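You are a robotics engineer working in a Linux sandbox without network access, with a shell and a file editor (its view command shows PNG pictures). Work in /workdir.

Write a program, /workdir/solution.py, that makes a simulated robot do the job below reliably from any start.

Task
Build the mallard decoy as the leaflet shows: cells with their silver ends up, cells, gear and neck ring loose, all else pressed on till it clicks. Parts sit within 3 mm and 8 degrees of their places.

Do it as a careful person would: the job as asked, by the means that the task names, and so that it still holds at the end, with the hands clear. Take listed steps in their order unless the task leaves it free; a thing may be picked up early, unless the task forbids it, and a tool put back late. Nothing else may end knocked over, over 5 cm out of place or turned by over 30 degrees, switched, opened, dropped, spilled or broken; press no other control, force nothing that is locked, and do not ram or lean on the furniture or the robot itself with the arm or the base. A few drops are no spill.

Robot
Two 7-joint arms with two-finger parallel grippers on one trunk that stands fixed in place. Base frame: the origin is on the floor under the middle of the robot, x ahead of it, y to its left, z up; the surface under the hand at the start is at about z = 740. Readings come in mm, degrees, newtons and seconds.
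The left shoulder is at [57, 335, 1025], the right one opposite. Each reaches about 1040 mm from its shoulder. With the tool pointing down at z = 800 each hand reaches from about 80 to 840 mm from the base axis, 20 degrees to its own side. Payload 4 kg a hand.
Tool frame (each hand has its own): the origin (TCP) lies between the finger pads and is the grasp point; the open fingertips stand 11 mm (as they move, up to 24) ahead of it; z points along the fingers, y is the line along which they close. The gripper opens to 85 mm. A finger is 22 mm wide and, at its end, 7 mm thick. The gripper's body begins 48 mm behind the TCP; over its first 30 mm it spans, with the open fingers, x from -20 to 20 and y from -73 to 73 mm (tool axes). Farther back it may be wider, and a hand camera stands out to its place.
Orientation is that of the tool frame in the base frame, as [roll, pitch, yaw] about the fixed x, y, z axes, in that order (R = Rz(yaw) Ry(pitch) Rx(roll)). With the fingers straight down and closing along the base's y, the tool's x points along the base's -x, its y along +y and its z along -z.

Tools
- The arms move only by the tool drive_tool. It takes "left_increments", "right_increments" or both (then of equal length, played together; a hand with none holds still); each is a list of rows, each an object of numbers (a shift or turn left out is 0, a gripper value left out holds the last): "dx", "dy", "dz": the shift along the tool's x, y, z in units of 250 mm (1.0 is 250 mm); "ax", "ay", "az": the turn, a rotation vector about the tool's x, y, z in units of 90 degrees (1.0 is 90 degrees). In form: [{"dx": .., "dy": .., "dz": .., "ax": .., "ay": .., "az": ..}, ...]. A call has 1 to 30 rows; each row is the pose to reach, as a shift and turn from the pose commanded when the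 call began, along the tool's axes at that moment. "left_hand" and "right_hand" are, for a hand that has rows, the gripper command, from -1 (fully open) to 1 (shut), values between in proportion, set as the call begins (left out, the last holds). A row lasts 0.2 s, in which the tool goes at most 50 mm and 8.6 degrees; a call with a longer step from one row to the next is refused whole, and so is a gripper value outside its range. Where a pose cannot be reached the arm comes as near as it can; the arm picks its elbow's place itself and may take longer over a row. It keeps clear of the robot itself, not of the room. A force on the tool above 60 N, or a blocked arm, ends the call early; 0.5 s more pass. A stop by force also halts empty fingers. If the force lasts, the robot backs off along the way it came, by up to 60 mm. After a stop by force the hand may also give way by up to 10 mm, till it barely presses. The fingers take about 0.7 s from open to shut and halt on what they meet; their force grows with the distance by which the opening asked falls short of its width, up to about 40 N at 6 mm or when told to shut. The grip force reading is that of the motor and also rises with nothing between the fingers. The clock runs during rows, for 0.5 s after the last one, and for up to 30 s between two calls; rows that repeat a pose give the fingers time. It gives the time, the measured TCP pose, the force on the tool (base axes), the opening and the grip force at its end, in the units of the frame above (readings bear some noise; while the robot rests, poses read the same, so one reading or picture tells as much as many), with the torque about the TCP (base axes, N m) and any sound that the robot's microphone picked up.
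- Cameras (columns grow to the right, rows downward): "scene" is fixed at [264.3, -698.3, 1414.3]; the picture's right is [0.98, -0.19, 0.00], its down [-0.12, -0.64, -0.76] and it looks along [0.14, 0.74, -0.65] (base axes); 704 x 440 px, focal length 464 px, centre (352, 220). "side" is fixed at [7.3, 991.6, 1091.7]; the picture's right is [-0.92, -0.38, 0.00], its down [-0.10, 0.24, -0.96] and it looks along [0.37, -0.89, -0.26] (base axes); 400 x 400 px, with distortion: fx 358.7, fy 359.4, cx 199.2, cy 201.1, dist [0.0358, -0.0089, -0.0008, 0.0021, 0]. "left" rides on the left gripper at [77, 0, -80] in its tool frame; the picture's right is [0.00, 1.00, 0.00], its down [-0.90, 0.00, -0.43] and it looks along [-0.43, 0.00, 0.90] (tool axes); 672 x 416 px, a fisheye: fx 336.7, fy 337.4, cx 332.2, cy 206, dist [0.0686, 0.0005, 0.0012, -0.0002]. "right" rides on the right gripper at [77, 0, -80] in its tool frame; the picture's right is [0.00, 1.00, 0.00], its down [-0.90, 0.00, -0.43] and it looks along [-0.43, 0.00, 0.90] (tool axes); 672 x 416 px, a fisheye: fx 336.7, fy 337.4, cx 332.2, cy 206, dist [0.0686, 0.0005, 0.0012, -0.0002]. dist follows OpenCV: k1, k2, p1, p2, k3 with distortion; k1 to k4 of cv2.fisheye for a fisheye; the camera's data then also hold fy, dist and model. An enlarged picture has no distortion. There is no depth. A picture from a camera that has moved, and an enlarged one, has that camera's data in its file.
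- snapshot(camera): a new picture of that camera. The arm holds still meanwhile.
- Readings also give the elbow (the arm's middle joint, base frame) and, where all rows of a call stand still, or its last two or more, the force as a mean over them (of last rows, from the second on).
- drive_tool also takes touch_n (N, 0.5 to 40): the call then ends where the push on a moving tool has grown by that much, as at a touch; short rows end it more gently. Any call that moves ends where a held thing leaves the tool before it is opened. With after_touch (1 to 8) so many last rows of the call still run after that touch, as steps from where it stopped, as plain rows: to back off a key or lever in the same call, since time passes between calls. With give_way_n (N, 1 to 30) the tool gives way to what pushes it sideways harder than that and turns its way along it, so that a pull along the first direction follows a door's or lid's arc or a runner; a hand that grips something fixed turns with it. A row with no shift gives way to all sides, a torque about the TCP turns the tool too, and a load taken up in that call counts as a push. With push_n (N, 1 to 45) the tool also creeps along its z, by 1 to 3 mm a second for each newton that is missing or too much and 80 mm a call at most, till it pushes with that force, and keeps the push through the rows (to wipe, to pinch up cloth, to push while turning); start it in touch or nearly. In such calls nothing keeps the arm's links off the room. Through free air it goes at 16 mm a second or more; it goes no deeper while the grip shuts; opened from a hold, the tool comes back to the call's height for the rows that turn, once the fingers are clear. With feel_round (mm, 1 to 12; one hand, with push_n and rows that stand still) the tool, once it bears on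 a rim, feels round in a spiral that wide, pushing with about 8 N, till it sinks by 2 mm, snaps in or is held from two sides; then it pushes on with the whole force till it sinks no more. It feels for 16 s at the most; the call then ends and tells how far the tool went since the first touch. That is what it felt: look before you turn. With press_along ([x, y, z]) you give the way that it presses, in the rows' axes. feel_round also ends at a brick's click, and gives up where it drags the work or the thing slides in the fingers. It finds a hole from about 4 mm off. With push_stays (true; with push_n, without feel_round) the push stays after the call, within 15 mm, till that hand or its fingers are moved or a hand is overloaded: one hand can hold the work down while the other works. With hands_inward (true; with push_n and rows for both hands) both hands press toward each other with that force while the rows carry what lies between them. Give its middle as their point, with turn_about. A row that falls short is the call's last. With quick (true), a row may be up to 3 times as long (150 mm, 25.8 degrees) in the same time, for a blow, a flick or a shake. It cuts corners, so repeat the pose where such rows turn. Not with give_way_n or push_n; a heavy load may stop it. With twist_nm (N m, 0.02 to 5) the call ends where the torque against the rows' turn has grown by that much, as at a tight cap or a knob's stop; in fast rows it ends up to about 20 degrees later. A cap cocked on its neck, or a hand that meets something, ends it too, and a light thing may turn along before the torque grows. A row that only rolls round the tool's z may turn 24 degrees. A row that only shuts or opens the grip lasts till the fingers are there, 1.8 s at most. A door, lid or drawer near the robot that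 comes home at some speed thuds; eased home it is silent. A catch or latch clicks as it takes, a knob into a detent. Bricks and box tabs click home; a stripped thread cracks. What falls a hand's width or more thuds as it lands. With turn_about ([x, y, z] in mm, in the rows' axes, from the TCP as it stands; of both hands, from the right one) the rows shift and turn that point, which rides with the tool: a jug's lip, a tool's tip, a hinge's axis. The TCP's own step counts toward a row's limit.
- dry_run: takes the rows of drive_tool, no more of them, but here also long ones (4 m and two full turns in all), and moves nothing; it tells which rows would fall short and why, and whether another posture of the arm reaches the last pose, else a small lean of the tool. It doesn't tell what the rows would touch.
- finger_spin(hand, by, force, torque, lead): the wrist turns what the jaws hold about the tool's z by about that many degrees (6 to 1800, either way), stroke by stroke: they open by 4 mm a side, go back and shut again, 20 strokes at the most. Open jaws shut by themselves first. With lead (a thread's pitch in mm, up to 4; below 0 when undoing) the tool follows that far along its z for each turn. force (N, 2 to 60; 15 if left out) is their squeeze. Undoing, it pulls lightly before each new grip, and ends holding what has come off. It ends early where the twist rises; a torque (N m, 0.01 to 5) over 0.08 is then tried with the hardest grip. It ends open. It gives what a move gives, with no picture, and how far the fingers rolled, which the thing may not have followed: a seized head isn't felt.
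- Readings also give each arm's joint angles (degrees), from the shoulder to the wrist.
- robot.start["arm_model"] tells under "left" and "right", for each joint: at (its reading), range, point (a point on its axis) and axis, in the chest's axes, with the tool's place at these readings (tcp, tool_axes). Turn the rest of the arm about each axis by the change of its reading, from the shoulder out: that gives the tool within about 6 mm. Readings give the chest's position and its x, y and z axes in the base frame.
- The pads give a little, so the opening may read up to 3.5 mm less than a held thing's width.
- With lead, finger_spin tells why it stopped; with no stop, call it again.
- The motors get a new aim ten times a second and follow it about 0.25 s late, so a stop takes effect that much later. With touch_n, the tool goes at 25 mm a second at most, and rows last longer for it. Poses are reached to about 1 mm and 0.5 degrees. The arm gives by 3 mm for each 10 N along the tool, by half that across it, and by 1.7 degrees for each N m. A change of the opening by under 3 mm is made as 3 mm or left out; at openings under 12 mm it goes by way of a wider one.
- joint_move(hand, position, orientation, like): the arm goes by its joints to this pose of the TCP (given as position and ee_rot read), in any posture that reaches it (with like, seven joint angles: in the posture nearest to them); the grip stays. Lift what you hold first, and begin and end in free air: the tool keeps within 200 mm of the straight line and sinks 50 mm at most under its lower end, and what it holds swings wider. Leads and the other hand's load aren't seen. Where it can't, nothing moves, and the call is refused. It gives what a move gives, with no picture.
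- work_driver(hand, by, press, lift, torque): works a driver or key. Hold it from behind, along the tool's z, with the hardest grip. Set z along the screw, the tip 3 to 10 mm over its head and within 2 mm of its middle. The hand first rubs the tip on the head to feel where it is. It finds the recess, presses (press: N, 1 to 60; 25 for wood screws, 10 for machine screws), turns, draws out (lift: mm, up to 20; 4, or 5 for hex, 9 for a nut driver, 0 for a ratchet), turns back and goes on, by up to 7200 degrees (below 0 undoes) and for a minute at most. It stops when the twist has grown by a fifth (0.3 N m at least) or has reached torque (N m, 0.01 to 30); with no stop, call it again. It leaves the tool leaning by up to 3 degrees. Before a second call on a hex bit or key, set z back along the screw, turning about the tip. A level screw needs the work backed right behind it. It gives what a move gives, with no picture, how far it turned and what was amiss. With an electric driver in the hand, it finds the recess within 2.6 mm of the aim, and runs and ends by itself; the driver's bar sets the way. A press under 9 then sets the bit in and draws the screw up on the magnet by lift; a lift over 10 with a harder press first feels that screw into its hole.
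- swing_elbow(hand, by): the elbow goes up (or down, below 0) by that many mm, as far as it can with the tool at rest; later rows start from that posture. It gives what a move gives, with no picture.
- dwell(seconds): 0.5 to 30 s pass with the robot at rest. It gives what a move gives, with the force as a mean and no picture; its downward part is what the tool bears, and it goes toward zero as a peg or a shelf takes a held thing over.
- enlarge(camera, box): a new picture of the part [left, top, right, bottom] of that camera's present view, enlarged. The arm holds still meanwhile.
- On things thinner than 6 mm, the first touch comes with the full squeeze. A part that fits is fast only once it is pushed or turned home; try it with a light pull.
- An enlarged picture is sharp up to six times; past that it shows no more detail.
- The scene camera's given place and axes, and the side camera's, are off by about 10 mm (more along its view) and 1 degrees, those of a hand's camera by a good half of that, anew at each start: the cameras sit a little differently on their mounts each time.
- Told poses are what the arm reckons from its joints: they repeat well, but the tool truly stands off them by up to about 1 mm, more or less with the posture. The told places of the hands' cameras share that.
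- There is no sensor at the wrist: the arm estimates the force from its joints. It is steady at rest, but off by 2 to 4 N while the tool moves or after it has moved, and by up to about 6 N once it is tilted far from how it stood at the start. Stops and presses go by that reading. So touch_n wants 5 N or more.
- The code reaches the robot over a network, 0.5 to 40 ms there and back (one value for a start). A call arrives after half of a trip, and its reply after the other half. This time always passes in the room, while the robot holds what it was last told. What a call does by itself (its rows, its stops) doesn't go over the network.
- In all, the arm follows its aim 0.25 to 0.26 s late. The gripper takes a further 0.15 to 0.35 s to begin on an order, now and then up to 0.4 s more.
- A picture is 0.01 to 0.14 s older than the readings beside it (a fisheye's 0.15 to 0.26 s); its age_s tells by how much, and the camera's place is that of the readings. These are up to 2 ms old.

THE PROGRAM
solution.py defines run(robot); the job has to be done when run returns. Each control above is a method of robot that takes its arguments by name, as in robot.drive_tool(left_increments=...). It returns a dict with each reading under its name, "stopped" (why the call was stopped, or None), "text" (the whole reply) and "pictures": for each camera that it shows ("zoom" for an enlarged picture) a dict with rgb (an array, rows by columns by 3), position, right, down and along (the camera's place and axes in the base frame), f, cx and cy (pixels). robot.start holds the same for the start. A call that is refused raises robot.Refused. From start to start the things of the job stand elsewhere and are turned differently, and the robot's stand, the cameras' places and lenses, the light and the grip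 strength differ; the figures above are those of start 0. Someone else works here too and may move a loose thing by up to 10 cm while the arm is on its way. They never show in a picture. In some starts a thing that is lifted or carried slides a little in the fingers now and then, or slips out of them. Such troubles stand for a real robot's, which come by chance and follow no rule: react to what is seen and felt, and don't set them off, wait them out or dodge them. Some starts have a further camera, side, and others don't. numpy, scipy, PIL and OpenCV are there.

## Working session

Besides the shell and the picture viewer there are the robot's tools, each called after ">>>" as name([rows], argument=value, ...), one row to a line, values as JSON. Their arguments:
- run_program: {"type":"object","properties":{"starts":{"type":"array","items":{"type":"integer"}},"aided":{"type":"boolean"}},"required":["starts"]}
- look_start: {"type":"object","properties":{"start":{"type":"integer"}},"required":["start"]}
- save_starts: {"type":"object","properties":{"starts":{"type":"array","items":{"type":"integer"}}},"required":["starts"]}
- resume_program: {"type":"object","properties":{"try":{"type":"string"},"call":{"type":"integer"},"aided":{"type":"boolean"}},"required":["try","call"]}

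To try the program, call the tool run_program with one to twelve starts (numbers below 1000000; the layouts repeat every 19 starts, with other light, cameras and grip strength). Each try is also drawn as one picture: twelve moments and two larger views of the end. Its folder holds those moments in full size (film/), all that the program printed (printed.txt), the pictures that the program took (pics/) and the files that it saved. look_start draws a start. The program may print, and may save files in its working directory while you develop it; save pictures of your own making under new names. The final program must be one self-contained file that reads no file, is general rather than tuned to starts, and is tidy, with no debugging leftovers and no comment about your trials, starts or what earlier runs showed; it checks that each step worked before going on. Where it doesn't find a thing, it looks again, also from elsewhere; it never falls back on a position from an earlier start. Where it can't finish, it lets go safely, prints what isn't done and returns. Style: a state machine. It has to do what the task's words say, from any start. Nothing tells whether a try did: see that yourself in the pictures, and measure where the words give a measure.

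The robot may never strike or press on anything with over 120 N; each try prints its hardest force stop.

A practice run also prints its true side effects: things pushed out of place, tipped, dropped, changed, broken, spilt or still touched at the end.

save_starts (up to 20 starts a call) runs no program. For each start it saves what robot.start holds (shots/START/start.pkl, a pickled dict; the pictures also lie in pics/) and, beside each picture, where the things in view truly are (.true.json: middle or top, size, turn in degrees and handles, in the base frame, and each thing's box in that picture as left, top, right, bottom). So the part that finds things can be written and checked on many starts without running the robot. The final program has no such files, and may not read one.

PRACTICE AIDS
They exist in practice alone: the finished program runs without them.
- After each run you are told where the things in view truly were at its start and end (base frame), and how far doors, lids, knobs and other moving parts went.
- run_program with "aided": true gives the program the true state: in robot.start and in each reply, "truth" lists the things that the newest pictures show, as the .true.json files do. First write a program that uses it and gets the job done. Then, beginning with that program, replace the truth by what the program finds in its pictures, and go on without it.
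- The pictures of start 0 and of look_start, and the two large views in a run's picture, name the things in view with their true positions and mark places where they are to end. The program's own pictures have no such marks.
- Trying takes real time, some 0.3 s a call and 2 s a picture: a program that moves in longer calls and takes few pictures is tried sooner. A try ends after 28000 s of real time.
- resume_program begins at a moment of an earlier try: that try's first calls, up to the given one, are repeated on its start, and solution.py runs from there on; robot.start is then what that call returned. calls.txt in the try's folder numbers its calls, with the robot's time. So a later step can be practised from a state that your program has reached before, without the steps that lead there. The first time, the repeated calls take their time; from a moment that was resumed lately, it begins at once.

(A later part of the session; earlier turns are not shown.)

View /workdir/view/a.png

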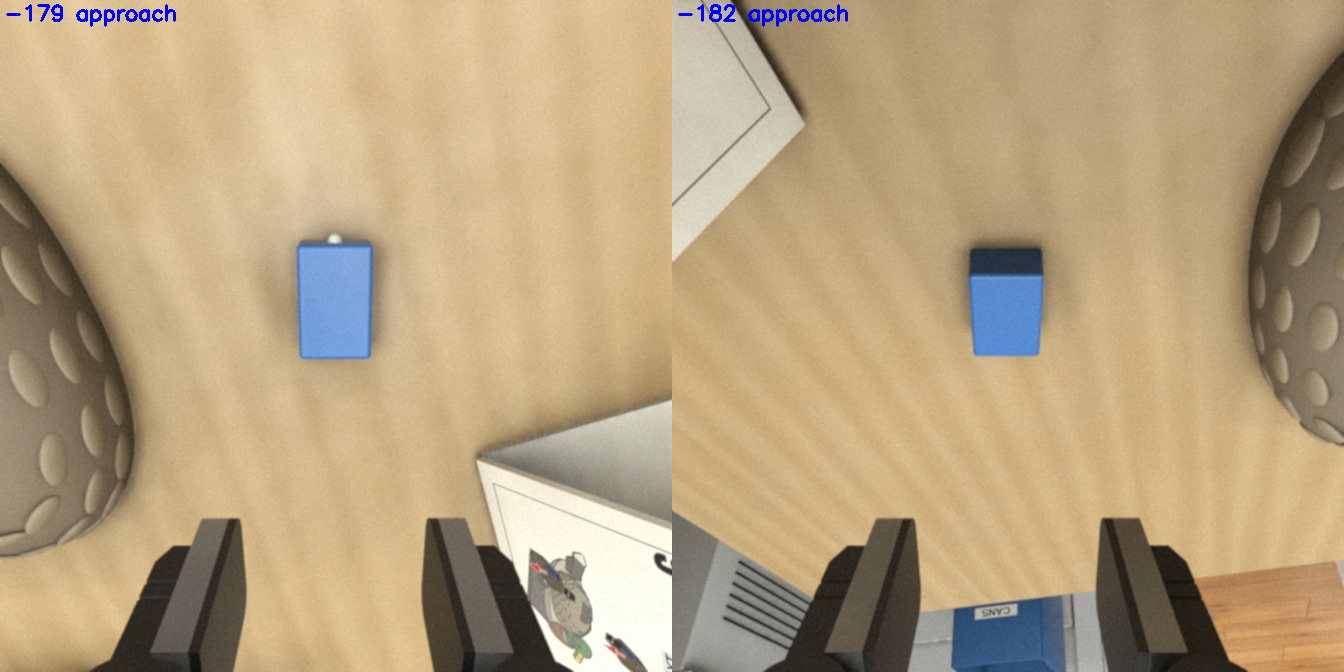

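```bash
cd /workdir && wc -l src/*.py dev/*.py && cat src/10_math.py src/30_shapes.py src/32_hand.py
```

```text
    92 src/10_math.py
    94 src/20_kin.py
   127 src/30_shapes.py
    44 src/32_hand.py
   199 src/35_parts.py
   269 src/40_vision.py
   233 src/45_scene.py
   175 src/50_arm.py
   159 src/60_planner.py
   329 src/70_job.py
    20 dev/bp.py
    43 dev/bundle.py
     7 dev/common.py
    22 dev/data.py
    34 dev/exp1.py
    30 dev/exp2.py
    35 dev/exp3.py
    28 dev/exp4.py
    28 dev/exp5.py
    53 dev/exp_lib.py
    21 dev/fit_hull.py
    10 dev/fit_hull2.py
    77 dev/fit_parts.py
    32 dev/fit_parts2.py
    23 dev/fk0.py
    15 dev/hand_ortho.py
     8 dev/layouts.py
    57 dev/lib0.py
    40 dev/lk.py
     9 dev/m2.py
    12 dev/mont.py
    23 dev/ortho.py
     9 dev/t1.py
    12 dev/t10.py
     5 dev/t2.py
    13 dev/t3.py
    12 dev/t4.py
     5 dev/t5.py
    30 dev/t6.py
     9 dev/t7.py
    17 dev/t8.py
    41 dev/t9.py
    16 dev/t_kin.py
    10 dev/t_mount.py
    13 dev/t_mount2.py
    24 dev/vis.py
   109 dev/wrap.py
     6 dev/x1.py
  2679 total
import math
from dataclasses import dataclass, replace
from functools import cached_property, lru_cache
from itertools import islice

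import cv2
import numpy as np
from scipy import ndimage
from scipy.optimize import least_squares
from scipy.spatial import ConvexHull
from scipy.spatial.transform import Rotation

# ----------------------------------------------------------------------------
# Rigid transforms (mm, degrees)
# ----------------------------------------------------------------------------

X, Y, Z = np.eye(3)
HANDS = ("left", "right")
TABLE_Z = 740.0


def unit(v):
    v = np.asarray(v, float)
    return v / np.maximum(np.linalg.norm(v, axis=-1, keepdims=True), 1e-12)


def pose(rotation=np.eye(3), position=(0.0, 0.0, 0.0)):
    t = np.eye(4)
    t[:3, :3] = rotation
    t[:3, 3] = position
    return t


def shift(x=0.0, y=0.0, z=0.0):
    return pose(position=(x, y, z))


def turn(axis, degrees):
    return pose(cv2.Rodrigues(unit(axis) * math.radians(degrees))[0])


def frame(y_axis, z_axis, position=(0.0, 0.0, 0.0)):
    """The frame with this z axis whose y axis is as near to y_axis as can be."""
    z_axis = unit(z_axis)
    x_axis = unit(np.cross(y_axis, z_axis))
    return pose(np.column_stack([x_axis, np.cross(z_axis, x_axis), z_axis]), position)


def inverse(t):
    return pose(t[:3, :3].T, -t[:3, :3].T @ t[:3, 3])


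def apply(t, points):
    points = np.asarray(points, float)
    if t.ndim == 2:
        return points @ t[:3, :3].T + t[:3, 3]
    return points @ t[:, :3, :3].transpose(0, 2, 1) + t[:, None, :3, 3]


def to_step(t):
    """A transform as six numbers: its shift and its rotation vector in degrees."""
    return np.r_[t[:3, 3], Rotation.from_matrix(t[:3, :3]).as_rotvec(degrees=True)]


def from_step(step):
    return pose(cv2.Rodrigues(np.radians(np.asarray(step[3:], float)))[0], step[:3])


def gap(a, b):
    """The distance and the angle between two poses."""
    step = to_step(inverse(a) @ b)
    return np.linalg.norm(step[:3]), np.linalg.norm(step[3:])


def line(a, b, count):
    """That many poses on the straight way from a to b, without a."""
    step = to_step(inverse(a) @ b)
    return [a @ from_step(step * (i + 1) / count) for i in range(count)]


def angle_between(a, b):
    return math.degrees(math.acos(np.clip(unit(a) @ unit(b), -1.0, 1.0)))


def heading(v):
    return math.degrees(math.atan2(v[1], v[0]))


def wrap(degrees):
    return (degrees + 180.0) % 360.0 - 180.0


# ----------------------------------------------------------------------------
# Shapes: a body is a set of convex solids, with lines that show on their faces
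# ----------------------------------------------------------------------------


def oval(a, b, z, at=(0.0, 0.0), sides=32, power=2.0):
    t = np.arange(sides) * 2 * np.pi / sides
    c, s = np.cos(t), np.sin(t)
    r = (np.abs(c) ** power + np.abs(s) ** power) ** (-1.0 / power)
    return np.column_stack([at[0] + a * r * c, at[1] + b * r * s, np.full(sides, float(z))])


def circle(r, z, at=(0.0, 0.0)):
    return oval(r, r, z, at)


def oblong(a, b, z, at=(0.0, 0.0), corner=0.0):
    """A rectangle with half sides a and b."""
    t = np.radians(np.linspace(0.0, 90.0, 5) if corner else np.zeros(1))
    quarters = [(sx * (a - corner) + corner * np.cos(t + k * np.pi / 2),
                 sy * (b - corner) + corner * np.sin(t + k * np.pi / 2))
                for k, (sx, sy) in enumerate(((1, 1), (-1, 1), (-1, -1), (1, -1)))]
    x, y = np.concatenate(quarters, 1)
    return np.column_stack([at[0] + x, at[1] + y, np.full(len(x), float(z))])


def rod(r, low, high, at=(0.0, 0.0), top=0.0, bottom=0.0):
    """A cylinder with chamfers at its top and bottom."""
    rings = ((r - bottom, low), (r, low + bottom), (r, high - top), (r - top, high))
    return np.vstack([circle(radius, z, at) for radius, z in rings])


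def peg(half, low, high, at, top):
    return np.vstack([oblong(half, half, low, at), oblong(half, half, high - top, at),
                      oblong(half - top, half - top, high, at)])


def brick(a, b, low, high, at=(0.0, 0.0), edge=0.0, corner=0.0):
    """A box with half sides a and b and with rounded edges."""
    corner = max(corner, edge)
    rings = []
    for t in np.radians((0.0, 45.0, 90.0) if edge else (0.0,)):
        inset, rise = edge * (1 - math.cos(t)), edge * (1 - math.sin(t))
        rings += [oblong(a - inset, b - inset, z, at, corner - inset + 1e-9 * bool(corner))
                  for z in (low + rise, high - rise)]
    return np.vstack(rings)


def slab(corners, thickness, edge):
    """A plate on a convex outline in the x-y plane, with rounded edges."""
    ball = egg(edge, edge, edge, (0.0, 0.0, 0.0), sides=8)
    inner = [(x, y, z) for x, y in corners for z in (edge - thickness / 2, thickness / 2 - edge)]
    return (np.array(inner)[:, None] + ball).reshape(-1, 3)


def egg(a, b, c, centre, low=-90.0, high=90.0, sides=24, power=2.0):
    """An ellipsoid between two latitudes."""
    latitudes = np.radians(np.linspace(low, high, sides // 2 + 1))
    return np.vstack([oval(a * math.cos(t), b * math.cos(t), c * math.sin(t), sides=sides, power=power)
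                      for t in latitudes]) + centre


def box(xs, ys, zs):
    return np.array([(x, y, z) for x in xs for y in ys for z in zs], float)


def skin(solids, pitch):
    """Points all over the surfaces of convex solids, about pitch apart."""
    points = []
    for solid in solids:
        triangles = solid[ConvexHull(solid).simplices]
        longest = np.linalg.norm(triangles - np.roll(triangles, 1, 1), axis=2).max(1)
        steps = np.ceil(longest / pitch).astype(int)
        for n in np.unique(steps):
            i, j = np.triu_indices(n + 1)
            points.append((np.column_stack([i, j - i, n - j]) / n @ triangles[steps == n]).reshape(-1, 3))
    points = np.vstack([*solids, *points])
    voxels = np.floor(points / pitch).astype(np.int64) @ [1 << 40, 1 << 20, 1]
    return points[np.unique(voxels, return_index=True)[1]]


class Body:
    """The outlines of solids and the closed lines are traced in pictures; bulk only fills space."""

    def __init__(self, solids, lines=(), bulk=(), roughness=0.12):
        self.pieces, self.roughness = (solids, lines), roughness
        pieces = [np.asarray(p, float) for p in (*solids, *lines)]
        self.vertices = np.vstack(pieces) if pieces else np.zeros((0, 3))
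        ends = np.cumsum([len(p) for p in pieces], dtype=int)
        loops = [np.arange(end - len(p), end) for p, end in zip(pieces, ends)]
        self.outlines, self.lines = loops[:len(solids)], loops[len(solids):]
        self.solids = [np.asarray(p, float) for p in (*solids, *bulk)]
        planes = [np.unique(ConvexHull(p).equations.round(5), axis=0) for p in self.solids]
        self.planes = np.vstack(planes).astype(np.float32)
        self.first_planes = np.cumsum([0] + [len(p) for p in planes[:-1]])
        self.points = np.vstack(self.solids)
        self.centre = (self.points.min(0) + self.points.max(0)) / 2
        self.radius = np.linalg.norm(self.points - self.centre, axis=1).max()

    def carrying(self, loads):
        """This body with other bodies, at poses in its frame, as its bulk."""
        return Body(*self.pieces, [apply(place, solid) for body, place in loads for solid in body.solids])

    @cached_property
    def skin(self):
        return skin(self.solids, 1.3)

    @cached_property
    def cloud(self):
        return skin(self.solids, 8.0)

    def hides(self, eye, points, margin=-0.12):
        """Whether the body lies between the eye and each point (all in the body's frame)."""
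        height = (self.planes[:, :3] @ eye + self.planes[:, 3] - margin).astype(np.float32)
        slope = (points - eye).astype(np.float32) @ self.planes[:, :3].T
        slope[slope == 0] = 1e-9
        crossing = -height / slope
        enter = np.maximum.reduceat(np.where(slope < 0, crossing, 0.0), self.first_planes, 1)
        leave = np.minimum.reduceat(np.where(slope > 0, crossing, 1.0), self.first_planes, 1)
        return (np.maximum(enter, 0.0) < np.minimum(leave, 1.0)).any(1)

    def distance(self, points):
        """A lower bound of each point's distance from the body, below 0 inside it."""
        heights = points.astype(np.float32) @ self.planes[:, :3].T + self.planes[:, 3]
        return np.maximum.reduceat(heights, self.first_planes, 1).min(1)


# ----------------------------------------------------------------------------
# The hand's shape, in the tool frame
# ----------------------------------------------------------------------------

FULL_OPENING = 85.0
PAD_WIDTH = 22.0
CAMERA_MOUNT = shift(77.0, 0.0, -80.0) @ turn(Y, -25.5) @ turn(Z, 90.0)
PALM = (box((-20, 20), (-41, 41), (-100, -48)), box((-54, -30), (-17, 17), (-119, -81)),
        box((30, 80), (-45, 45), (-165, -135)), rod(42.0, -300.0, -100.0),
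        egg(58.0, 58.0, 58.0, (0.0, 0.0, -310.0), sides=12))
CAMERA_CASE = box((62, 100), (-16, 16), (-120, -78))


def fingertip(width):
    """How far the fingertips stand ahead of the TCP."""
    return math.sqrt(57.5 ** 2 - (width / 2 - 5.7) ** 2) - 33.6


def fingers(width):
    """The pads with their backs, and the links behind them."""
    h, t = width / 2, fingertip(width)
    backs = ((h + 6, t - 6.5), (h + 10, t - 6.5), (h + 13, t - 12), (h + 13, t - 38), (h + 6, t - 38))
    links = ((h, t - 40), (h + 13, t - 37), (h + 30, t - 43), (64 + width / 14, -66 - width / 3.2), (5, -85))
    pads, levers = [], []
    for side in (1, -1):
        pads.append(box((-PAD_WIDTH / 2, PAD_WIDTH / 2), (side * h, side * (h + 6.5)), (t - 37.5, t)))
        pads.append(np.array([(x, side * y, z) for x in (-7.5, 7.5) for y, z in backs]))
        levers.append(np.array([(x, side * y, z) for x in (-18, 18) for y, z in links]))
    return pads, levers


@lru_cache(maxsize=None)
def hand_body(width):
    pads, levers = fingers(width)
    return Body([], bulk=[*pads, *levers, PALM[0]])


@lru_cache(maxsize=None)
def hand_clouds(width):
    """Close-set points on the fingers and wide-set ones on the rest of the hand."""
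    pads, levers = fingers(width)
    return skin(pads, 4.0), np.vstack([skin([*levers, CAMERA_CASE], 11.0), skin(PALM, 22.0)])
```

```bash
cd /workdir && cat src/35_parts.py
```

```text
# ----------------------------------------------------------------------------
# The kit, measured in each part's own frame: z is up and x is forward once it is fitted
# ----------------------------------------------------------------------------

DECK = 85.0
CELL_HOLES = [(x, y) for x in (-46.0, -20.0) for y in (-16.0, 16.0)]
LID_POST, MOTOR_HOLE, RECEIVER_SLOT = (-33.0, 0.0), (16.0, 0.0), (49.0, 0.0)
TAIL_PEG, NECK_POST = (-119.0, 0.0), (110.0, 0.0)
WING_PEGS = {1: (-4.0, 77.0), -1: (-4.0, -77.0)}


def hull_body():
    solids = [egg(135, 62, 50, (0, 0, DECK), -90, 0, 48, 2.3), brick(84.6, 54.6, 0, 10, edge=2.5),
              egg(27.5, 41.2, 30.5, (*NECK_POST, 81), -46, 40), rod(7, 100, 125, NECK_POST, 1.2),
              rod(3, DECK, 110, LID_POST, 1.2), peg(5, DECK, 96, TAIL_PEG, 1.5)]
    solids += [rod(2.6, DECK, 92, (x, y), 1.2) for x in (-60, 44) for y in (-35, 35)]
    for at in WING_PEGS.values():
        solids += [peg(5, 81, 93, at, 1.5), brick(12, 12, 69, 81, at, 2)]
    lines = [oval(135, 62, DECK, sides=48, power=2.3), oblong(62, 30, DECK, (2, 0)),
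             circle(13.4, DECK, MOTOR_HOLE), oblong(8.4, 13.4, DECK, RECEIVER_SLOT)]
    return Body(solids, lines + [circle(7.6, DECK, at) for at in CELL_HOLES])


def back_body():
    dome = np.vstack([oval(89 * math.cos(t) ** 0.816, 56.2 * math.cos(t) ** 0.816, 53.2 * math.sin(t) ** 0.816,
                           sides=40, power=2.3) for t in np.radians(np.linspace(0, 88, 12))])
    handle = slab([(-33.4, 44), (33.4, 44), (20.6, 70.6), (-20.6, 70.6)], 12, 2.2)
    return Body([dome, apply(turn(X, 90), handle)])


def head_body():
    bill = apply(shift(44.9, 0, 32.1) @ turn(Y, 13.1), brick(19.1, 10, -3.4, 3.4, edge=2.5, corner=7.3))
    bump = apply(shift(35.4, 0, 37.9) @ turn(Y, 24.8), egg(16, 8.85, 6.55, (0, 0, 0), sides=12))
    eyes = [egg(3.3, 3.3, 3.3, (14, y, 48), sides=12) for y in (-17, 17)]
    return Body([rod(18, 0, 32), egg(30, 21.5, 25, (3, 0, 39.1)), bill, bump, *eyes], [circle(8.6, 0)])


def tail_body():
    wedge = slab([(-13.9, 1.4), (-13.9, 18.4), (-34.2, 22.7), (-29.8, 13.5), (-24.4, 1.4)], 34, 1.4)
    fan = slab([(x, side * y) for x, y in ((12, 17.1), (0, 19.4), (-15, 2)) for side in (1, -1)], 3.3, 1.2)
    return Body([brick(13.6, 17, 0, 19.8, edge=1.4), apply(turn(X, 90), wedge),
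                 apply(shift(-44.5, 0, 23) @ turn(Y, 17.6), fan)])


def wing_body(side):
    corners = [(-13.8, 12.8), (-35, 31.1), (-34.7, 90.1), (-18.3, 136.3), (-14.9, 137.7), (16.5, 109.4),
               (28.5, 49.7), (13.4, 12.7)]
    solids = [brick(12, 12, 0, 20.3, edge=1.5), slab(corners, 3, 1) + [0, 0, 1.6]]
    stripes = [oblong(half, 26.1, 3.2, (-19.9, 58)) for half in (7.9, 11.1)]
    return Body([s * [1, side, 1] for s in solids], [s * [1, side, 1] for s in stripes])


@dataclass(eq=False)
class Grip:
    """The tool's pose in a part's frame, the width between the pads, and the opening to come and go with."""

    tool: np.ndarray
    width: int
    opening: int
    cost: float = 0.0


def pinches(across, width, shapes, cost=0.0, centre=(0.0, 0.0, 0.0), ways=(1,), spare=9):
    """Grips that close along `across`, each with the camera on either side.

    A shape is (tilt, low, far): the tool's tilt from the part's z, the height of the fingertips'
    lower corner, and how far their upper corner passes the part's axis.
    """
    grips = []
    for way in ways:
        for tilt, low, far in shapes:
            corner = shift(*centre) @ frame(way * across, -Z) @ shift(-far, 0, -low - PAD_WIDTH * math.sin(math.radians(tilt)))
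            tool = corner @ turn(Y, -tilt) @ shift(PAD_WIDTH / 2, 0, -fingertip(width))
            grips += [Grip(tool @ turn(Z, roll), width, width + spare, cost) for roll in (0, 180)]
    return grips


def from_above(low):
    return [(0, low, 11.0), (15, low, 13.5), (30, low, 14.5), (45, low, 13.0)]


def from_the_side(far):
    """Shapes for a part that may lie, with the fingertips that far past its axis."""
    return [(30, 20, far), (45, 18, far), (60, 14, far), (90, 9, far), (120, 12, far - 11)]


def resting(body, rotation):
    """The body's pose when it rests on the origin, turned that way."""
    points = apply(rotation, body.points)
    return shift(*-apply(rotation, body.centre)[:2], -points[:, 2].min()) @ rotation


@dataclass(eq=False)
class Kind:
    """What is known of a kind of thing before any picture is taken."""

    name: str
    body: Body
    keys: tuple = ()      # patches that give it away: (colour, point, least and most area)
    turns: int = 1        # into how many equal steps a turn about its z falls
    lying: tuple = ()     # rotations in which it may rest, besides upright
    waist: float = None   # the middle of its length, if it looks nearly the same end for end
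    grips: tuple = ()
    seats: tuple = ()     # where it belongs, in the hull's frame
    entry: float = 0.0    # how far above its seat it first meets the hull
    early: float = 0.0    # how far above its seat it may be let go
    drop: float = 0.0     # how far above the table it may be let go
    crown: tuple = None   # where a fingertip may press it home
    clicks: bool = False

    @cached_property
    def rests(self):
        return [resting(self.body, rotation) for rotation in (np.eye(4), *self.lying)]

    @cached_property
    def symmetries(self):
        return np.array([turn(Z, 360.0 * i / self.turns) for i in range(self.turns)])

    def level(self, place):
        """The nearest pose in which it rests on the table."""
        rest = max(self.rests, key=lambda r: r[2, :3] @ place[2, :3])
        flat = place @ inverse(rest)
        return shift(*flat[:2, 3], TABLE_Z) @ turn(Z, heading(flat[:, 0])) @ rest

    def end_for_end(self, place):
        """A lying pose, turned by half a turn on the spot."""
        middle = shift(*apply(place, (0.0, 0.0, self.waist)))
        return middle @ turn(Z, 180) @ inverse(middle) @ place


ROUND = 24
ON_SIDE = turn(Y, 90)
BOTH_WAYS = (1, -1)
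HEAD_ON_CHEEK = np.array([0.0, 0.0, 0.0, 83.8, 8.2, -7.85])

HULL = Kind(
    "hull", hull_body(), [("chestnut", (*NECK_POST, 101), 900, 7000), ("white", (0, 0, DECK), 6000, 30000)],
    grips=[grip for side, at in WING_PEGS.items()
           for grip in pinches(X, 24, [(0, 70, 9), (15, 70, 9.5), (30, 69, 9)], centre=(*at, 0), ways=(side,))]
    + pinches(Y, 10, from_above(87)[:3], 1.0, (*TAIL_PEG, 0), BOTH_WAYS)
    + pinches(Y, 14, from_above(103)[:3], 3.0, (*NECK_POST, 0), BOTH_WAYS))
BLOCK = Kind(
    "drilled block", Body([brick(75, 20, 0, 22)], [circle(8, 22, (x, 0)) for x in (-54, -18, 18, 54)]),
    [("pale", (0, 0, 22), 1500, 7500)], turns=2)
TIN = Kind(
    "tin", Body([rod(33, 0, 60, top=1.5)]),
    [("green", (0, 0, 60), 2500, 8000), ("chestnut", (0, 0, 60), 2500, 8000)], turns=ROUND)
LEAFLET = Kind("leaflet", Body([], bulk=[np.vstack([box((0, 193), (-210, 210), (0,)), box((152,), (-210, 210), (265,))])]))

CELL = Kind(
    "cell", Body([rod(7, 0, 48), rod(2.55, 48, 50, top=0.3)], [circle(7.02, 34.2), circle(7, 48)]),
    [("orange", (0, 0, 17), 25, 800)], turns=ROUND, lying=[ON_SIDE], waist=24.0,
    grips=pinches(Y, 14, from_above(36)[:3]) + pinches(Y, 14, from_the_side(5), 0.5),
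    seats=[shift(x, y, 61) for x, y in CELL_HOLES], entry=24, early=17, crown=(0, 0, 50))
LID = Kind(
    "cell lid", Body([brick(24.5, 27.5, 0, 13, edge=2, corner=5.4)]),
    [("yellow", (0, 0, 13), 1000, 4500)], turns=2,
    grips=pinches(X, 49, from_above(2.5)) + pinches(Y, 55, from_above(2.5)),
    seats=[shift(*LID_POST, 103)], entry=7, crown=(0, 0, 13), clicks=True)
MOTOR = Kind(
    "motor", Body([rod(13, 0, 37.8, top=0.25, bottom=1.5), rod(3, 37.8, 50, top=1)], [circle(13, 1.5), circle(13, 37.5)]),
    [("steel", (0, 0, 25), 60, 1600)], turns=ROUND, lying=[ON_SIDE], waist=18.9,
    grips=pinches(Y, 26, [(0, 26, 11), (15, 26, 11), *from_the_side(11)]),
    seats=[shift(*MOTOR_HOLE, 61)], entry=24, early=14, crown=(0, 0, 50), clicks=True)
RECEIVER = Kind(
    "receiver", Body([brick(8, 13, 0, 39.8, edge=1.2), egg(3, 3, 3, (0, 0, 38.4), sides=12)]),
    [("blue", (0, 0, 24), 150, 2200)], turns=2, lying=[ON_SIDE, turn(X, 90)], waist=19.9,
    grips=pinches(Y, 26, from_above(27)[:2] + from_the_side(6)) + pinches(X, 16, from_above(27)[:2] + from_the_side(11)),
    seats=[shift(*RECEIVER_SLOT, 61)], entry=24, early=14, crown=(0, 0, 41.4), clicks=True)
GEAR = Kind(
    "gear", Body([rod(16.1, 0, 9)], [circle(4.35, 9)], roughness=0.45),
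    [("red", (0, 0, 9), 300, 1500)], turns=ROUND,
    grips=pinches(Y, 33, from_above(2)[:3]), seats=[shift(*MOTOR_HOLE, 97.8)], entry=12.2, early=6)
BACK = Kind(
    "back", back_body(), [("black", (0, 0, 68), 300, 2500)], turns=2,
    grips=pinches(Y, 12, from_above(55), spare=14), seats=[shift(-8, 0, DECK)], entry=7, crown=(0, 0, 72.8), clicks=True)
RING = Kind(
    "neck ring", Body([rod(18.5, 0, 9, top=0.4, bottom=0.4)], [circle(8.55, 9), circle(18.1, 9)]),
    [("white", (0, 0, 9), 300, 1400)], turns=ROUND,
    grips=pinches(Y, 37, from_above(2)[:3]), seats=[shift(*NECK_POST, 101)], entry=24, early=8)
TAIL = Kind(
    "tail", tail_body(), [("black", (-9, 0, 19), 700, 3500)],
    grips=pinches(Y, 34, from_above(5), ways=BOTH_WAYS),
    seats=[shift(*TAIL_PEG, DECK)], entry=11, crown=(0, 0, 19.8), clicks=True)
HEAD = Kind(
    "head", head_body(), [("green", (2, 0, 34), 1200, 4500)],
    lying=[from_step(HEAD_ON_CHEEK), from_step(HEAD_ON_CHEEK * [1, 1, 1, -1, 1, -1])],
    grips=pinches(Y, 43, [(0, 28, 11), (15, 26, 12), (30, 24, 13)], centre=(3, 0, 0), ways=BOTH_WAYS)
    + pinches(X, 36, [(60, -7.5, 6), (90, -5.5, 8), (110, -6, 2)], ways=BOTH_WAYS, spare=28),
    seats=[shift(*NECK_POST, 110)], entry=15, drop=9, crown=(3, 0, 64), clicks=True)
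LEFT_WING, RIGHT_WING = (Kind(
    f"{name} wing", wing_body(side), [("violet", (-19.9, side * 56, 3), 250, 1300)],
    grips=pinches(X, 24, from_above(5), ways=BOTH_WAYS) + pinches(Y, 24, from_above(5), 0.5, ways=BOTH_WAYS),
    seats=[shift(*WING_PEGS[side], 81)], entry=12, crown=(0, 0, 20.3), clicks=True)
    for name, side in (("left", 1), ("right", -1)))

STEPS = ([CELL] * 4, [LID], [MOTOR, RECEIVER], [GEAR], [BACK], [RING], [TAIL, HEAD], [LEFT_WING, RIGHT_WING])
```

```bash
cd /workdir && cat src/40_vision.py
```

```text
# ----------------------------------------------------------------------------
# Fitting bodies to the edges in pictures
# ----------------------------------------------------------------------------


class Sight:
    """A pinhole camera on a hand, with the things that may hide others from it."""

    def __init__(self, tool, mount, opening, focal=300.0, middle=(360.0, 180.0), size=(720, 360)):
        self.tool, self.camera = tool, tool @ mount
        self.focal, self.middle, self.size = focal, np.array(middle), np.array(size)
        self.blockers = [(hand_body(opening), tool)]

    def project(self, points):
        local = (points - self.camera[:3, 3]) @ self.camera[:3, :3]
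        return self.focal * local[..., :2] / np.maximum(local[..., 2:], 1.0) + self.middle

    def onto_level(self, pixels, z):
        """Where the rays of pixels meet the level z."""
        flat = (np.asarray(pixels, float) - self.middle) / self.focal
        rays = flat @ self.camera[:3, :2].T + self.camera[:3, 2]
        return self.camera[:3, 3] + rays * (z - self.camera[2, 3]) / np.minimum(rays[..., 2:], -0.05)

    def scale(self, point):
        """Pixels per millimetre at a point."""
        return self.focal / np.maximum((point - self.camera[:3, 3]) @ self.camera[:3, 2], 30.0)

    def frames(self, points):
        pixels = self.project(points)
        return ((pixels > 4.0) & (pixels < self.size - 5.0)).all(-1)

    def hidden(self, points, margin=1.0):
        hidden = np.zeros(len(points), bool)
        for body, place in self.blockers:
            into = inverse(place)
            eye, local = apply(into, self.camera[:3, 3]), apply(into, points)
            near = np.linalg.norm(np.cross(unit(local - eye), body.centre - eye), axis=1) < body.radius + margin
            if (near & ~hidden).any():
                hidden[near] |= body.hides(eye, local[near], margin)
        return hidden


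class View(Sight):
    """A sight with its picture."""

    FAINT_EDGE = 0.16
    ORIENTATIONS = 8
    WOOD = np.array([0.82, 0.686, 0.49], np.float32)
    # Hue, saturation and value of each colour, once the picture is balanced on the table's wood.
    COLOURS = {
        "red": ((-15, 0.38, 0.3), (11.5, 1.0, 9.0)),
        "orange": ((12, 0.6, 0.25), (25, 1.0, 0.85)),
        "chestnut": ((8, 0.3, 0.22), (23, 0.6, 0.68)),
        "wood": ((28, 0.3, 0.5), (41, 0.55, 1.05)),
        "yellow": ((43, 0.35, 0.7), (68, 1.0, 9.0)),
        "pale": ((37.5, 0.13, 0.86), (68, 0.38, 9.0)),
        "green": ((105, 0.18, 0.12), (165, 1.0, 0.9)),
        "blue": ((198, 0.25, 0.2), (222, 1.0, 9.0)),
        "violet": ((223, 0.17, 0.4), (250, 1.0, 9.0)),
        "black": ((-60, 0.0, 0.0), (300, 0.34, 0.43)),
        "steel": ((-60, 0.0, 0.5), (300, 0.22, 9.0)),
        "white": ((-60, 0.0, 0.76), (300, 0.2, 9.0)),
    }

    def __init__(self, picture, tool, mount, opening):
        self.rgb = picture["rgb"]
        super().__init__(tool, mount, opening, picture["f"], (picture["cx"] - 0.5, picture["cy"] - 0.5), self.rgb.shape[1::-1])
        tone = cv2.GaussianBlur(np.sqrt(self.rgb.astype(np.float32) + 8.0), (0, 0), 1.3)
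        gx, gy = (cv2.Sobel(tone, -1, *order, scale=1 / 8) for order in ((1, 0), (0, 1)))
        self.tensor = np.dstack([(gx * gx).sum(2), (gx * gy).sum(2), (gy * gy).sum(2)])
        self.coarse_maps = {}

    @cached_property
    def hsv(self):
        rgb = cv2.GaussianBlur(self.rgb.astype(np.float32) / 255.0, (0, 0), 1.0)
        wood = cv2.inRange(cv2.cvtColor(rgb, cv2.COLOR_RGB2HSV), (22, 0.22, 0.45), (50, 0.6, 1.0)) > 0
        if wood.mean() > 0.05:
            rgb *= self.WOOD / np.median(rgb[wood], 0)
        hsv = cv2.cvtColor(rgb, cv2.COLOR_RGB2HSV)
        hsv[..., 0] = (hsv[..., 0] + 60.0) % 360.0 - 60.0
        return hsv

    def mask(self, colour):
        """The pixels of a colour, but for those of the blockers."""
        mask = cv2.inRange(self.hsv, *self.COLOURS[colour])
        for body, place in self.blockers:
            for solid in body.solids:
                pixels = np.clip(self.project(apply(place, solid)), -1e4, 1e4).astype(np.int32)
                outline = cv2.convexHull(pixels)
                cv2.fillConvexPoly(mask, outline, 0)
                cv2.polylines(mask, [outline], True, 0, 5)
        return mask

    @cached_property
    def over_table(self):
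        """The pixels within the outline of the broad stretches of wood."""
        wood = cv2.morphologyEx(cv2.inRange(self.hsv, *self.COLOURS["wood"]), cv2.MORPH_OPEN, np.ones((9, 9), np.uint8))
        _, labels, stats, _ = cv2.connectedComponentsWithStats(wood)
        areas = stats[:, cv2.CC_STAT_AREA] * (np.arange(len(stats)) > 0)
        broad = cv2.findNonZero((areas > 0.2 * areas.max())[labels].astype(np.uint8))
        if broad is None or self.scale(self.onto_level(self.size / 2, TABLE_Z)) > 1.8:
            return np.ones(wood.shape, bool)
        return cv2.fillConvexPoly(np.zeros_like(wood), cv2.convexHull(broad), 1) > 0

    def patches(self, colour):
        """The middle and the area, in pixels, of each patch of a colour on the table."""
        mask = cv2.morphologyEx(self.mask(colour), cv2.MORPH_OPEN, np.ones((3, 3), np.uint8))
        _, _, stats, middles = cv2.connectedComponentsWithStats(mask)
        middles, areas = middles[1:], stats[1:, cv2.CC_STAT_AREA]
        on_table = self.over_table[middles[:, 1].astype(int), middles[:, 0].astype(int)]
        return middles[on_table], areas[on_table]

    @staticmethod
    def across(tensor, nx, ny):
        """The squared contrast of edges that face the way (nx, ny)."""
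        along = tensor[..., 0] * nx * nx + 2 * tensor[..., 1] * nx * ny + tensor[..., 2] * ny * ny
        return np.maximum(4 * along - 3 * (tensor[..., 0] + tensor[..., 2]), 0.0)

    def coarse_edges(self, cell):
        """Edge evidence for each orientation, on a grid of cells that many pixels wide."""
        if cell not in self.coarse_maps:
            maps = []
            for t in np.arange(self.ORIENTATIONS) * np.pi / self.ORIENTATIONS:
                contrast = self.across(self.tensor, np.float32(math.cos(t)), np.float32(math.sin(t)))
                evidence = cv2.dilate(contrast / (contrast + np.float32(4 * self.FAINT_EDGE ** 2)),
                                      np.ones((cell | 1, cell | 1), np.uint8))[::cell, ::cell]
                maps.append(np.pad(cv2.GaussianBlur(evidence, (3, 3), 0.7), 1, constant_values=0.1))
            self.coarse_maps[cell] = np.array(maps)
        return self.coarse_maps[cell]

    def edges_near(self, pixels, normals, reach, keep=5):
        """Offsets and strengths of the edges that cross each normal within reach pixels."""
        steps = np.arange(-reach - 1, reach + 2, dtype=np.float32)
        grid = (pixels[:, None] + steps[:, None] * normals[:, None]).astype(np.float32)
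        tensor = cv2.remap(self.tensor, grid, None, cv2.INTER_LINEAR)
        contrast = np.sqrt(self.across(tensor, normals[:, :1], normals[:, 1:]))
        before, here, after = contrast[:, :-2], contrast[:, 1:-1], contrast[:, 2:]
        strength = np.where((here > before) & (here >= after), here ** 2 / (here ** 2 + self.FAINT_EDGE ** 2), 0.0)
        offsets = steps[1:-1] + 0.5 * (before - after) / np.minimum(before - 2 * here + after, -1e-6)
        best = np.argsort(-strength * (1.0 - 0.5 * np.abs(steps[1:-1]) / reach), 1)[:, :keep]
        return np.take_along_axis(offsets, best, 1), np.take_along_axis(strength, best, 1)


def trace(view, body, place, count, framed=True):
    """About count points on the visible edges of a body, and the edges' normals in the picture.

    Also gives the share of the edges that is neither hidden by other things nor out of the picture,
    and their length in pixels.
    """
    vertices = apply(place, body.vertices)
    pixels = view.project(vertices)
    loops = [loop[cv2.convexHull(pixels[loop].astype(np.float32), returnPoints=False)[:, 0]]
             for loop in body.outlines] + body.lines
    starts, ends = np.concatenate(loops), np.concatenate([np.roll(loop, -1) for loop in loops])
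    chords = pixels[ends] - pixels[starts]
    lengths = np.linalg.norm(chords, axis=1)
    reached = np.cumsum(lengths)
    marks = (np.arange(count) + 0.5) * reached[-1] / count
    side = np.searchsorted(reached, marks)
    back = ((reached[side] - marks) / lengths[side])[:, None]
    points = vertices[ends[side]] * (1 - back) + vertices[starts[side]] * back
    into = inverse(place)
    own = ~body.hides(apply(into, view.camera[:3, 3]), apply(into, points))
    seen = own & ~view.hidden(points) & (view.frames(points) | (not framed))
    normals = unit(chords[side] @ [[0.0, 1.0], [-1.0, 0.0]])
    return points[seen], normals[seen], seen.sum() / max(own.sum(), 1), reached[-1] * seen.mean()


def search(view, body, guess, axes, span, keep=3):
    """The best poses on a grid round the guess: span gives the shifts and turns along the axes."""
    scale = view.scale(apply(guess, body.centre))
    cell = int(max(3.0, scale * max(1.0, body.radius / 30.0, max(span[:3]) / 14.0)))
    maps, step = view.coarse_edges(cell), cell / scale
    arm = body.radius + np.linalg.norm(apply(guess, body.centre) - axes[:3, 3])
    pitches = [step] * 3 + [math.degrees(1.5 * step / arm)] * 3
    ranges = [np.linspace(-s, s, 2 * math.ceil(s / p - 0.3) + 1) if s > 0.3 * p else np.zeros(1)
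              for s, p in zip(span, pitches)]
    shifts = np.stack(np.meshgrid(*ranges[:3]), -1).reshape(-1, 3) @ axes[:3, :3].T
    found = []
    for twist in np.stack(np.meshgrid(*ranges[3:]), -1).reshape(-1, 3):
        place = axes @ from_step(np.r_[0.0, 0.0, 0.0, twist]) @ inverse(axes) @ guess
        points, normals, *_ = trace(view, body, place, int(60 + 25 * len(body.lines) ** 0.8), framed=False)
        if len(points) < 10:
            continue
        kinds = np.rint(np.arctan2(normals[:, 1], normals[:, 0]) / np.pi * len(maps)).astype(int) % len(maps)
        cells = np.rint(view.project(points + shifts[:, None]) / cell).astype(int) + 1
        cells = np.clip(cells, 0, np.array(maps.shape[:0:-1]) - 1)
        merit = maps[kinds, cells[..., 1], cells[..., 0]].mean(1)
        found.append((merit.max(), shift(*shifts[merit.argmax()]) @ place))
    best = []
    for _, place in sorted(found, key=lambda f: -f[0]):
        if len(best) < keep and all(gap(place, other)[1] > 2.5 * pitches[3] for other in best):
            best.append(place)
    return best, step


@dataclass(eq=False)
class Fit:
    """A body's pose, how well a picture bears it out (0 to 1), and how much of it the picture shows."""

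    place: np.ndarray
    support: float = 0.0
    share: float = 0.0
    length: float = 0.0
    information: np.ndarray = None

    @property
    def telling(self):
        """Whether the picture shows enough of the body to judge by."""
        return self.share > 0.5 or self.length > 220.0

    @property
    def evidence(self):
        """Millimetres of edge that speak for the pose, less those that speak against it."""
        return (self.support - 0.45) * self.length


def refine(view, body, place, axes, spread, reach=2.0, count=400):
    """Pulls a pose onto the edges within reach mm; spread tells how far it may be off along the axes."""
    prior, stiffness = place, np.diag(1.0 / np.maximum(spread, 1e-3) ** 2)
    scale = view.scale(apply(place, body.centre))
    noise = max(body.roughness, 0.9 / scale)
    for width in (max(reach, 3 * noise), max(reach / 3, 2 * noise), 2 * noise):
        points, normals, share, length = trace(view, body, place, count)
        if len(points) < 12:
            return Fit(prior)
        pixels = view.project(points)
        moves = [axes[:3, k] for k in range(3)]
        moves += [np.cross(axes[:3, k], points - axes[:3, 3]) * np.pi / 180 for k in range(3)]
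        rows = np.stack([((view.project(points + 0.01 * m) - pixels) * normals).sum(1) for m in moves], 1)
        offsets, strengths = view.edges_near(pixels, normals, math.ceil(2 * width * scale) + 2)
        rows, offsets = rows / (0.01 * scale), offsets / scale
        strayed = to_step(inverse(axes) @ place @ inverse(prior) @ axes)
        step = np.zeros(6)
        for sigma in np.geomspace(width, max(width / 3, noise), 8):
            match = strengths * np.exp(-0.5 * ((offsets - (rows @ step)[:, None]) / sigma) ** 2)
            weights = match / (match.sum(1, keepdims=True) + 0.15) * 30.0 / (count * noise ** 2)
            information = rows.T @ (rows * weights.sum(1)[:, None])
            step = np.linalg.solve(information + stiffness, rows.T @ (weights * offsets).sum(1) - stiffness @ strayed)
        place = axes @ from_step(step) @ inverse(axes) @ place
    misfit = (offsets - (rows @ step)[:, None]) / max(0.3, 1.5 * noise)
    return Fit(place, (strengths * np.exp(-0.5 * misfit ** 2)).max(1).mean(), share, length / scale, information)


def hunt(view, body, guess, axes, span, spread, keep=3):
    """The best fit within the span round a guess."""
    places, step = search(view, body, guess, axes, span, keep)
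    fits = [refine(view, body, p, shift(*(apply(p @ inverse(guess), axes[:3, 3]) - axes[:3, 3])) @ axes, spread, 1.3 * step)
            for p in places]
    return max(fits, key=lambda f: f.evidence, default=Fit(guess))


def calibrate(views, fits, axes):
    """The camera's mount that lets free fits of one thing on the table agree, and their worst misfit."""
    loose = np.diag([0.3, 0.3, 0.3, 0.03, 0.03, 0.03]) ** 2
    weights = [np.linalg.cholesky(np.linalg.inv(np.linalg.inv(f.information + 1e-6 * np.eye(6)) + loose)).T for f in fits]
    level = shift(*fits[0].place[:2, 3], TABLE_Z) @ turn(Z, heading(fits[0].place[:, 0]))

    def misfits(x):
        mount, place = CAMERA_MOUNT @ from_step(x[:6]), level @ from_step(x[6:])
        steps = [to_step(inverse(axes) @ v.tool @ mount @ inverse(v.camera) @ f.place @ inverse(place) @ axes)
                 for v, f in zip(views, fits)]
        return np.concatenate([x / [6, 6, 6, 0.6, 0.6, 0.6, 50, 50, 0.4, 0.05, 0.05, 10],
                               *(w @ step for w, step in zip(weights, steps))])

    found = least_squares(misfits, np.zeros(12))
    return CAMERA_MOUNT @ from_step(found.x[:6]), np.abs(found.fun[12:]).max()
```

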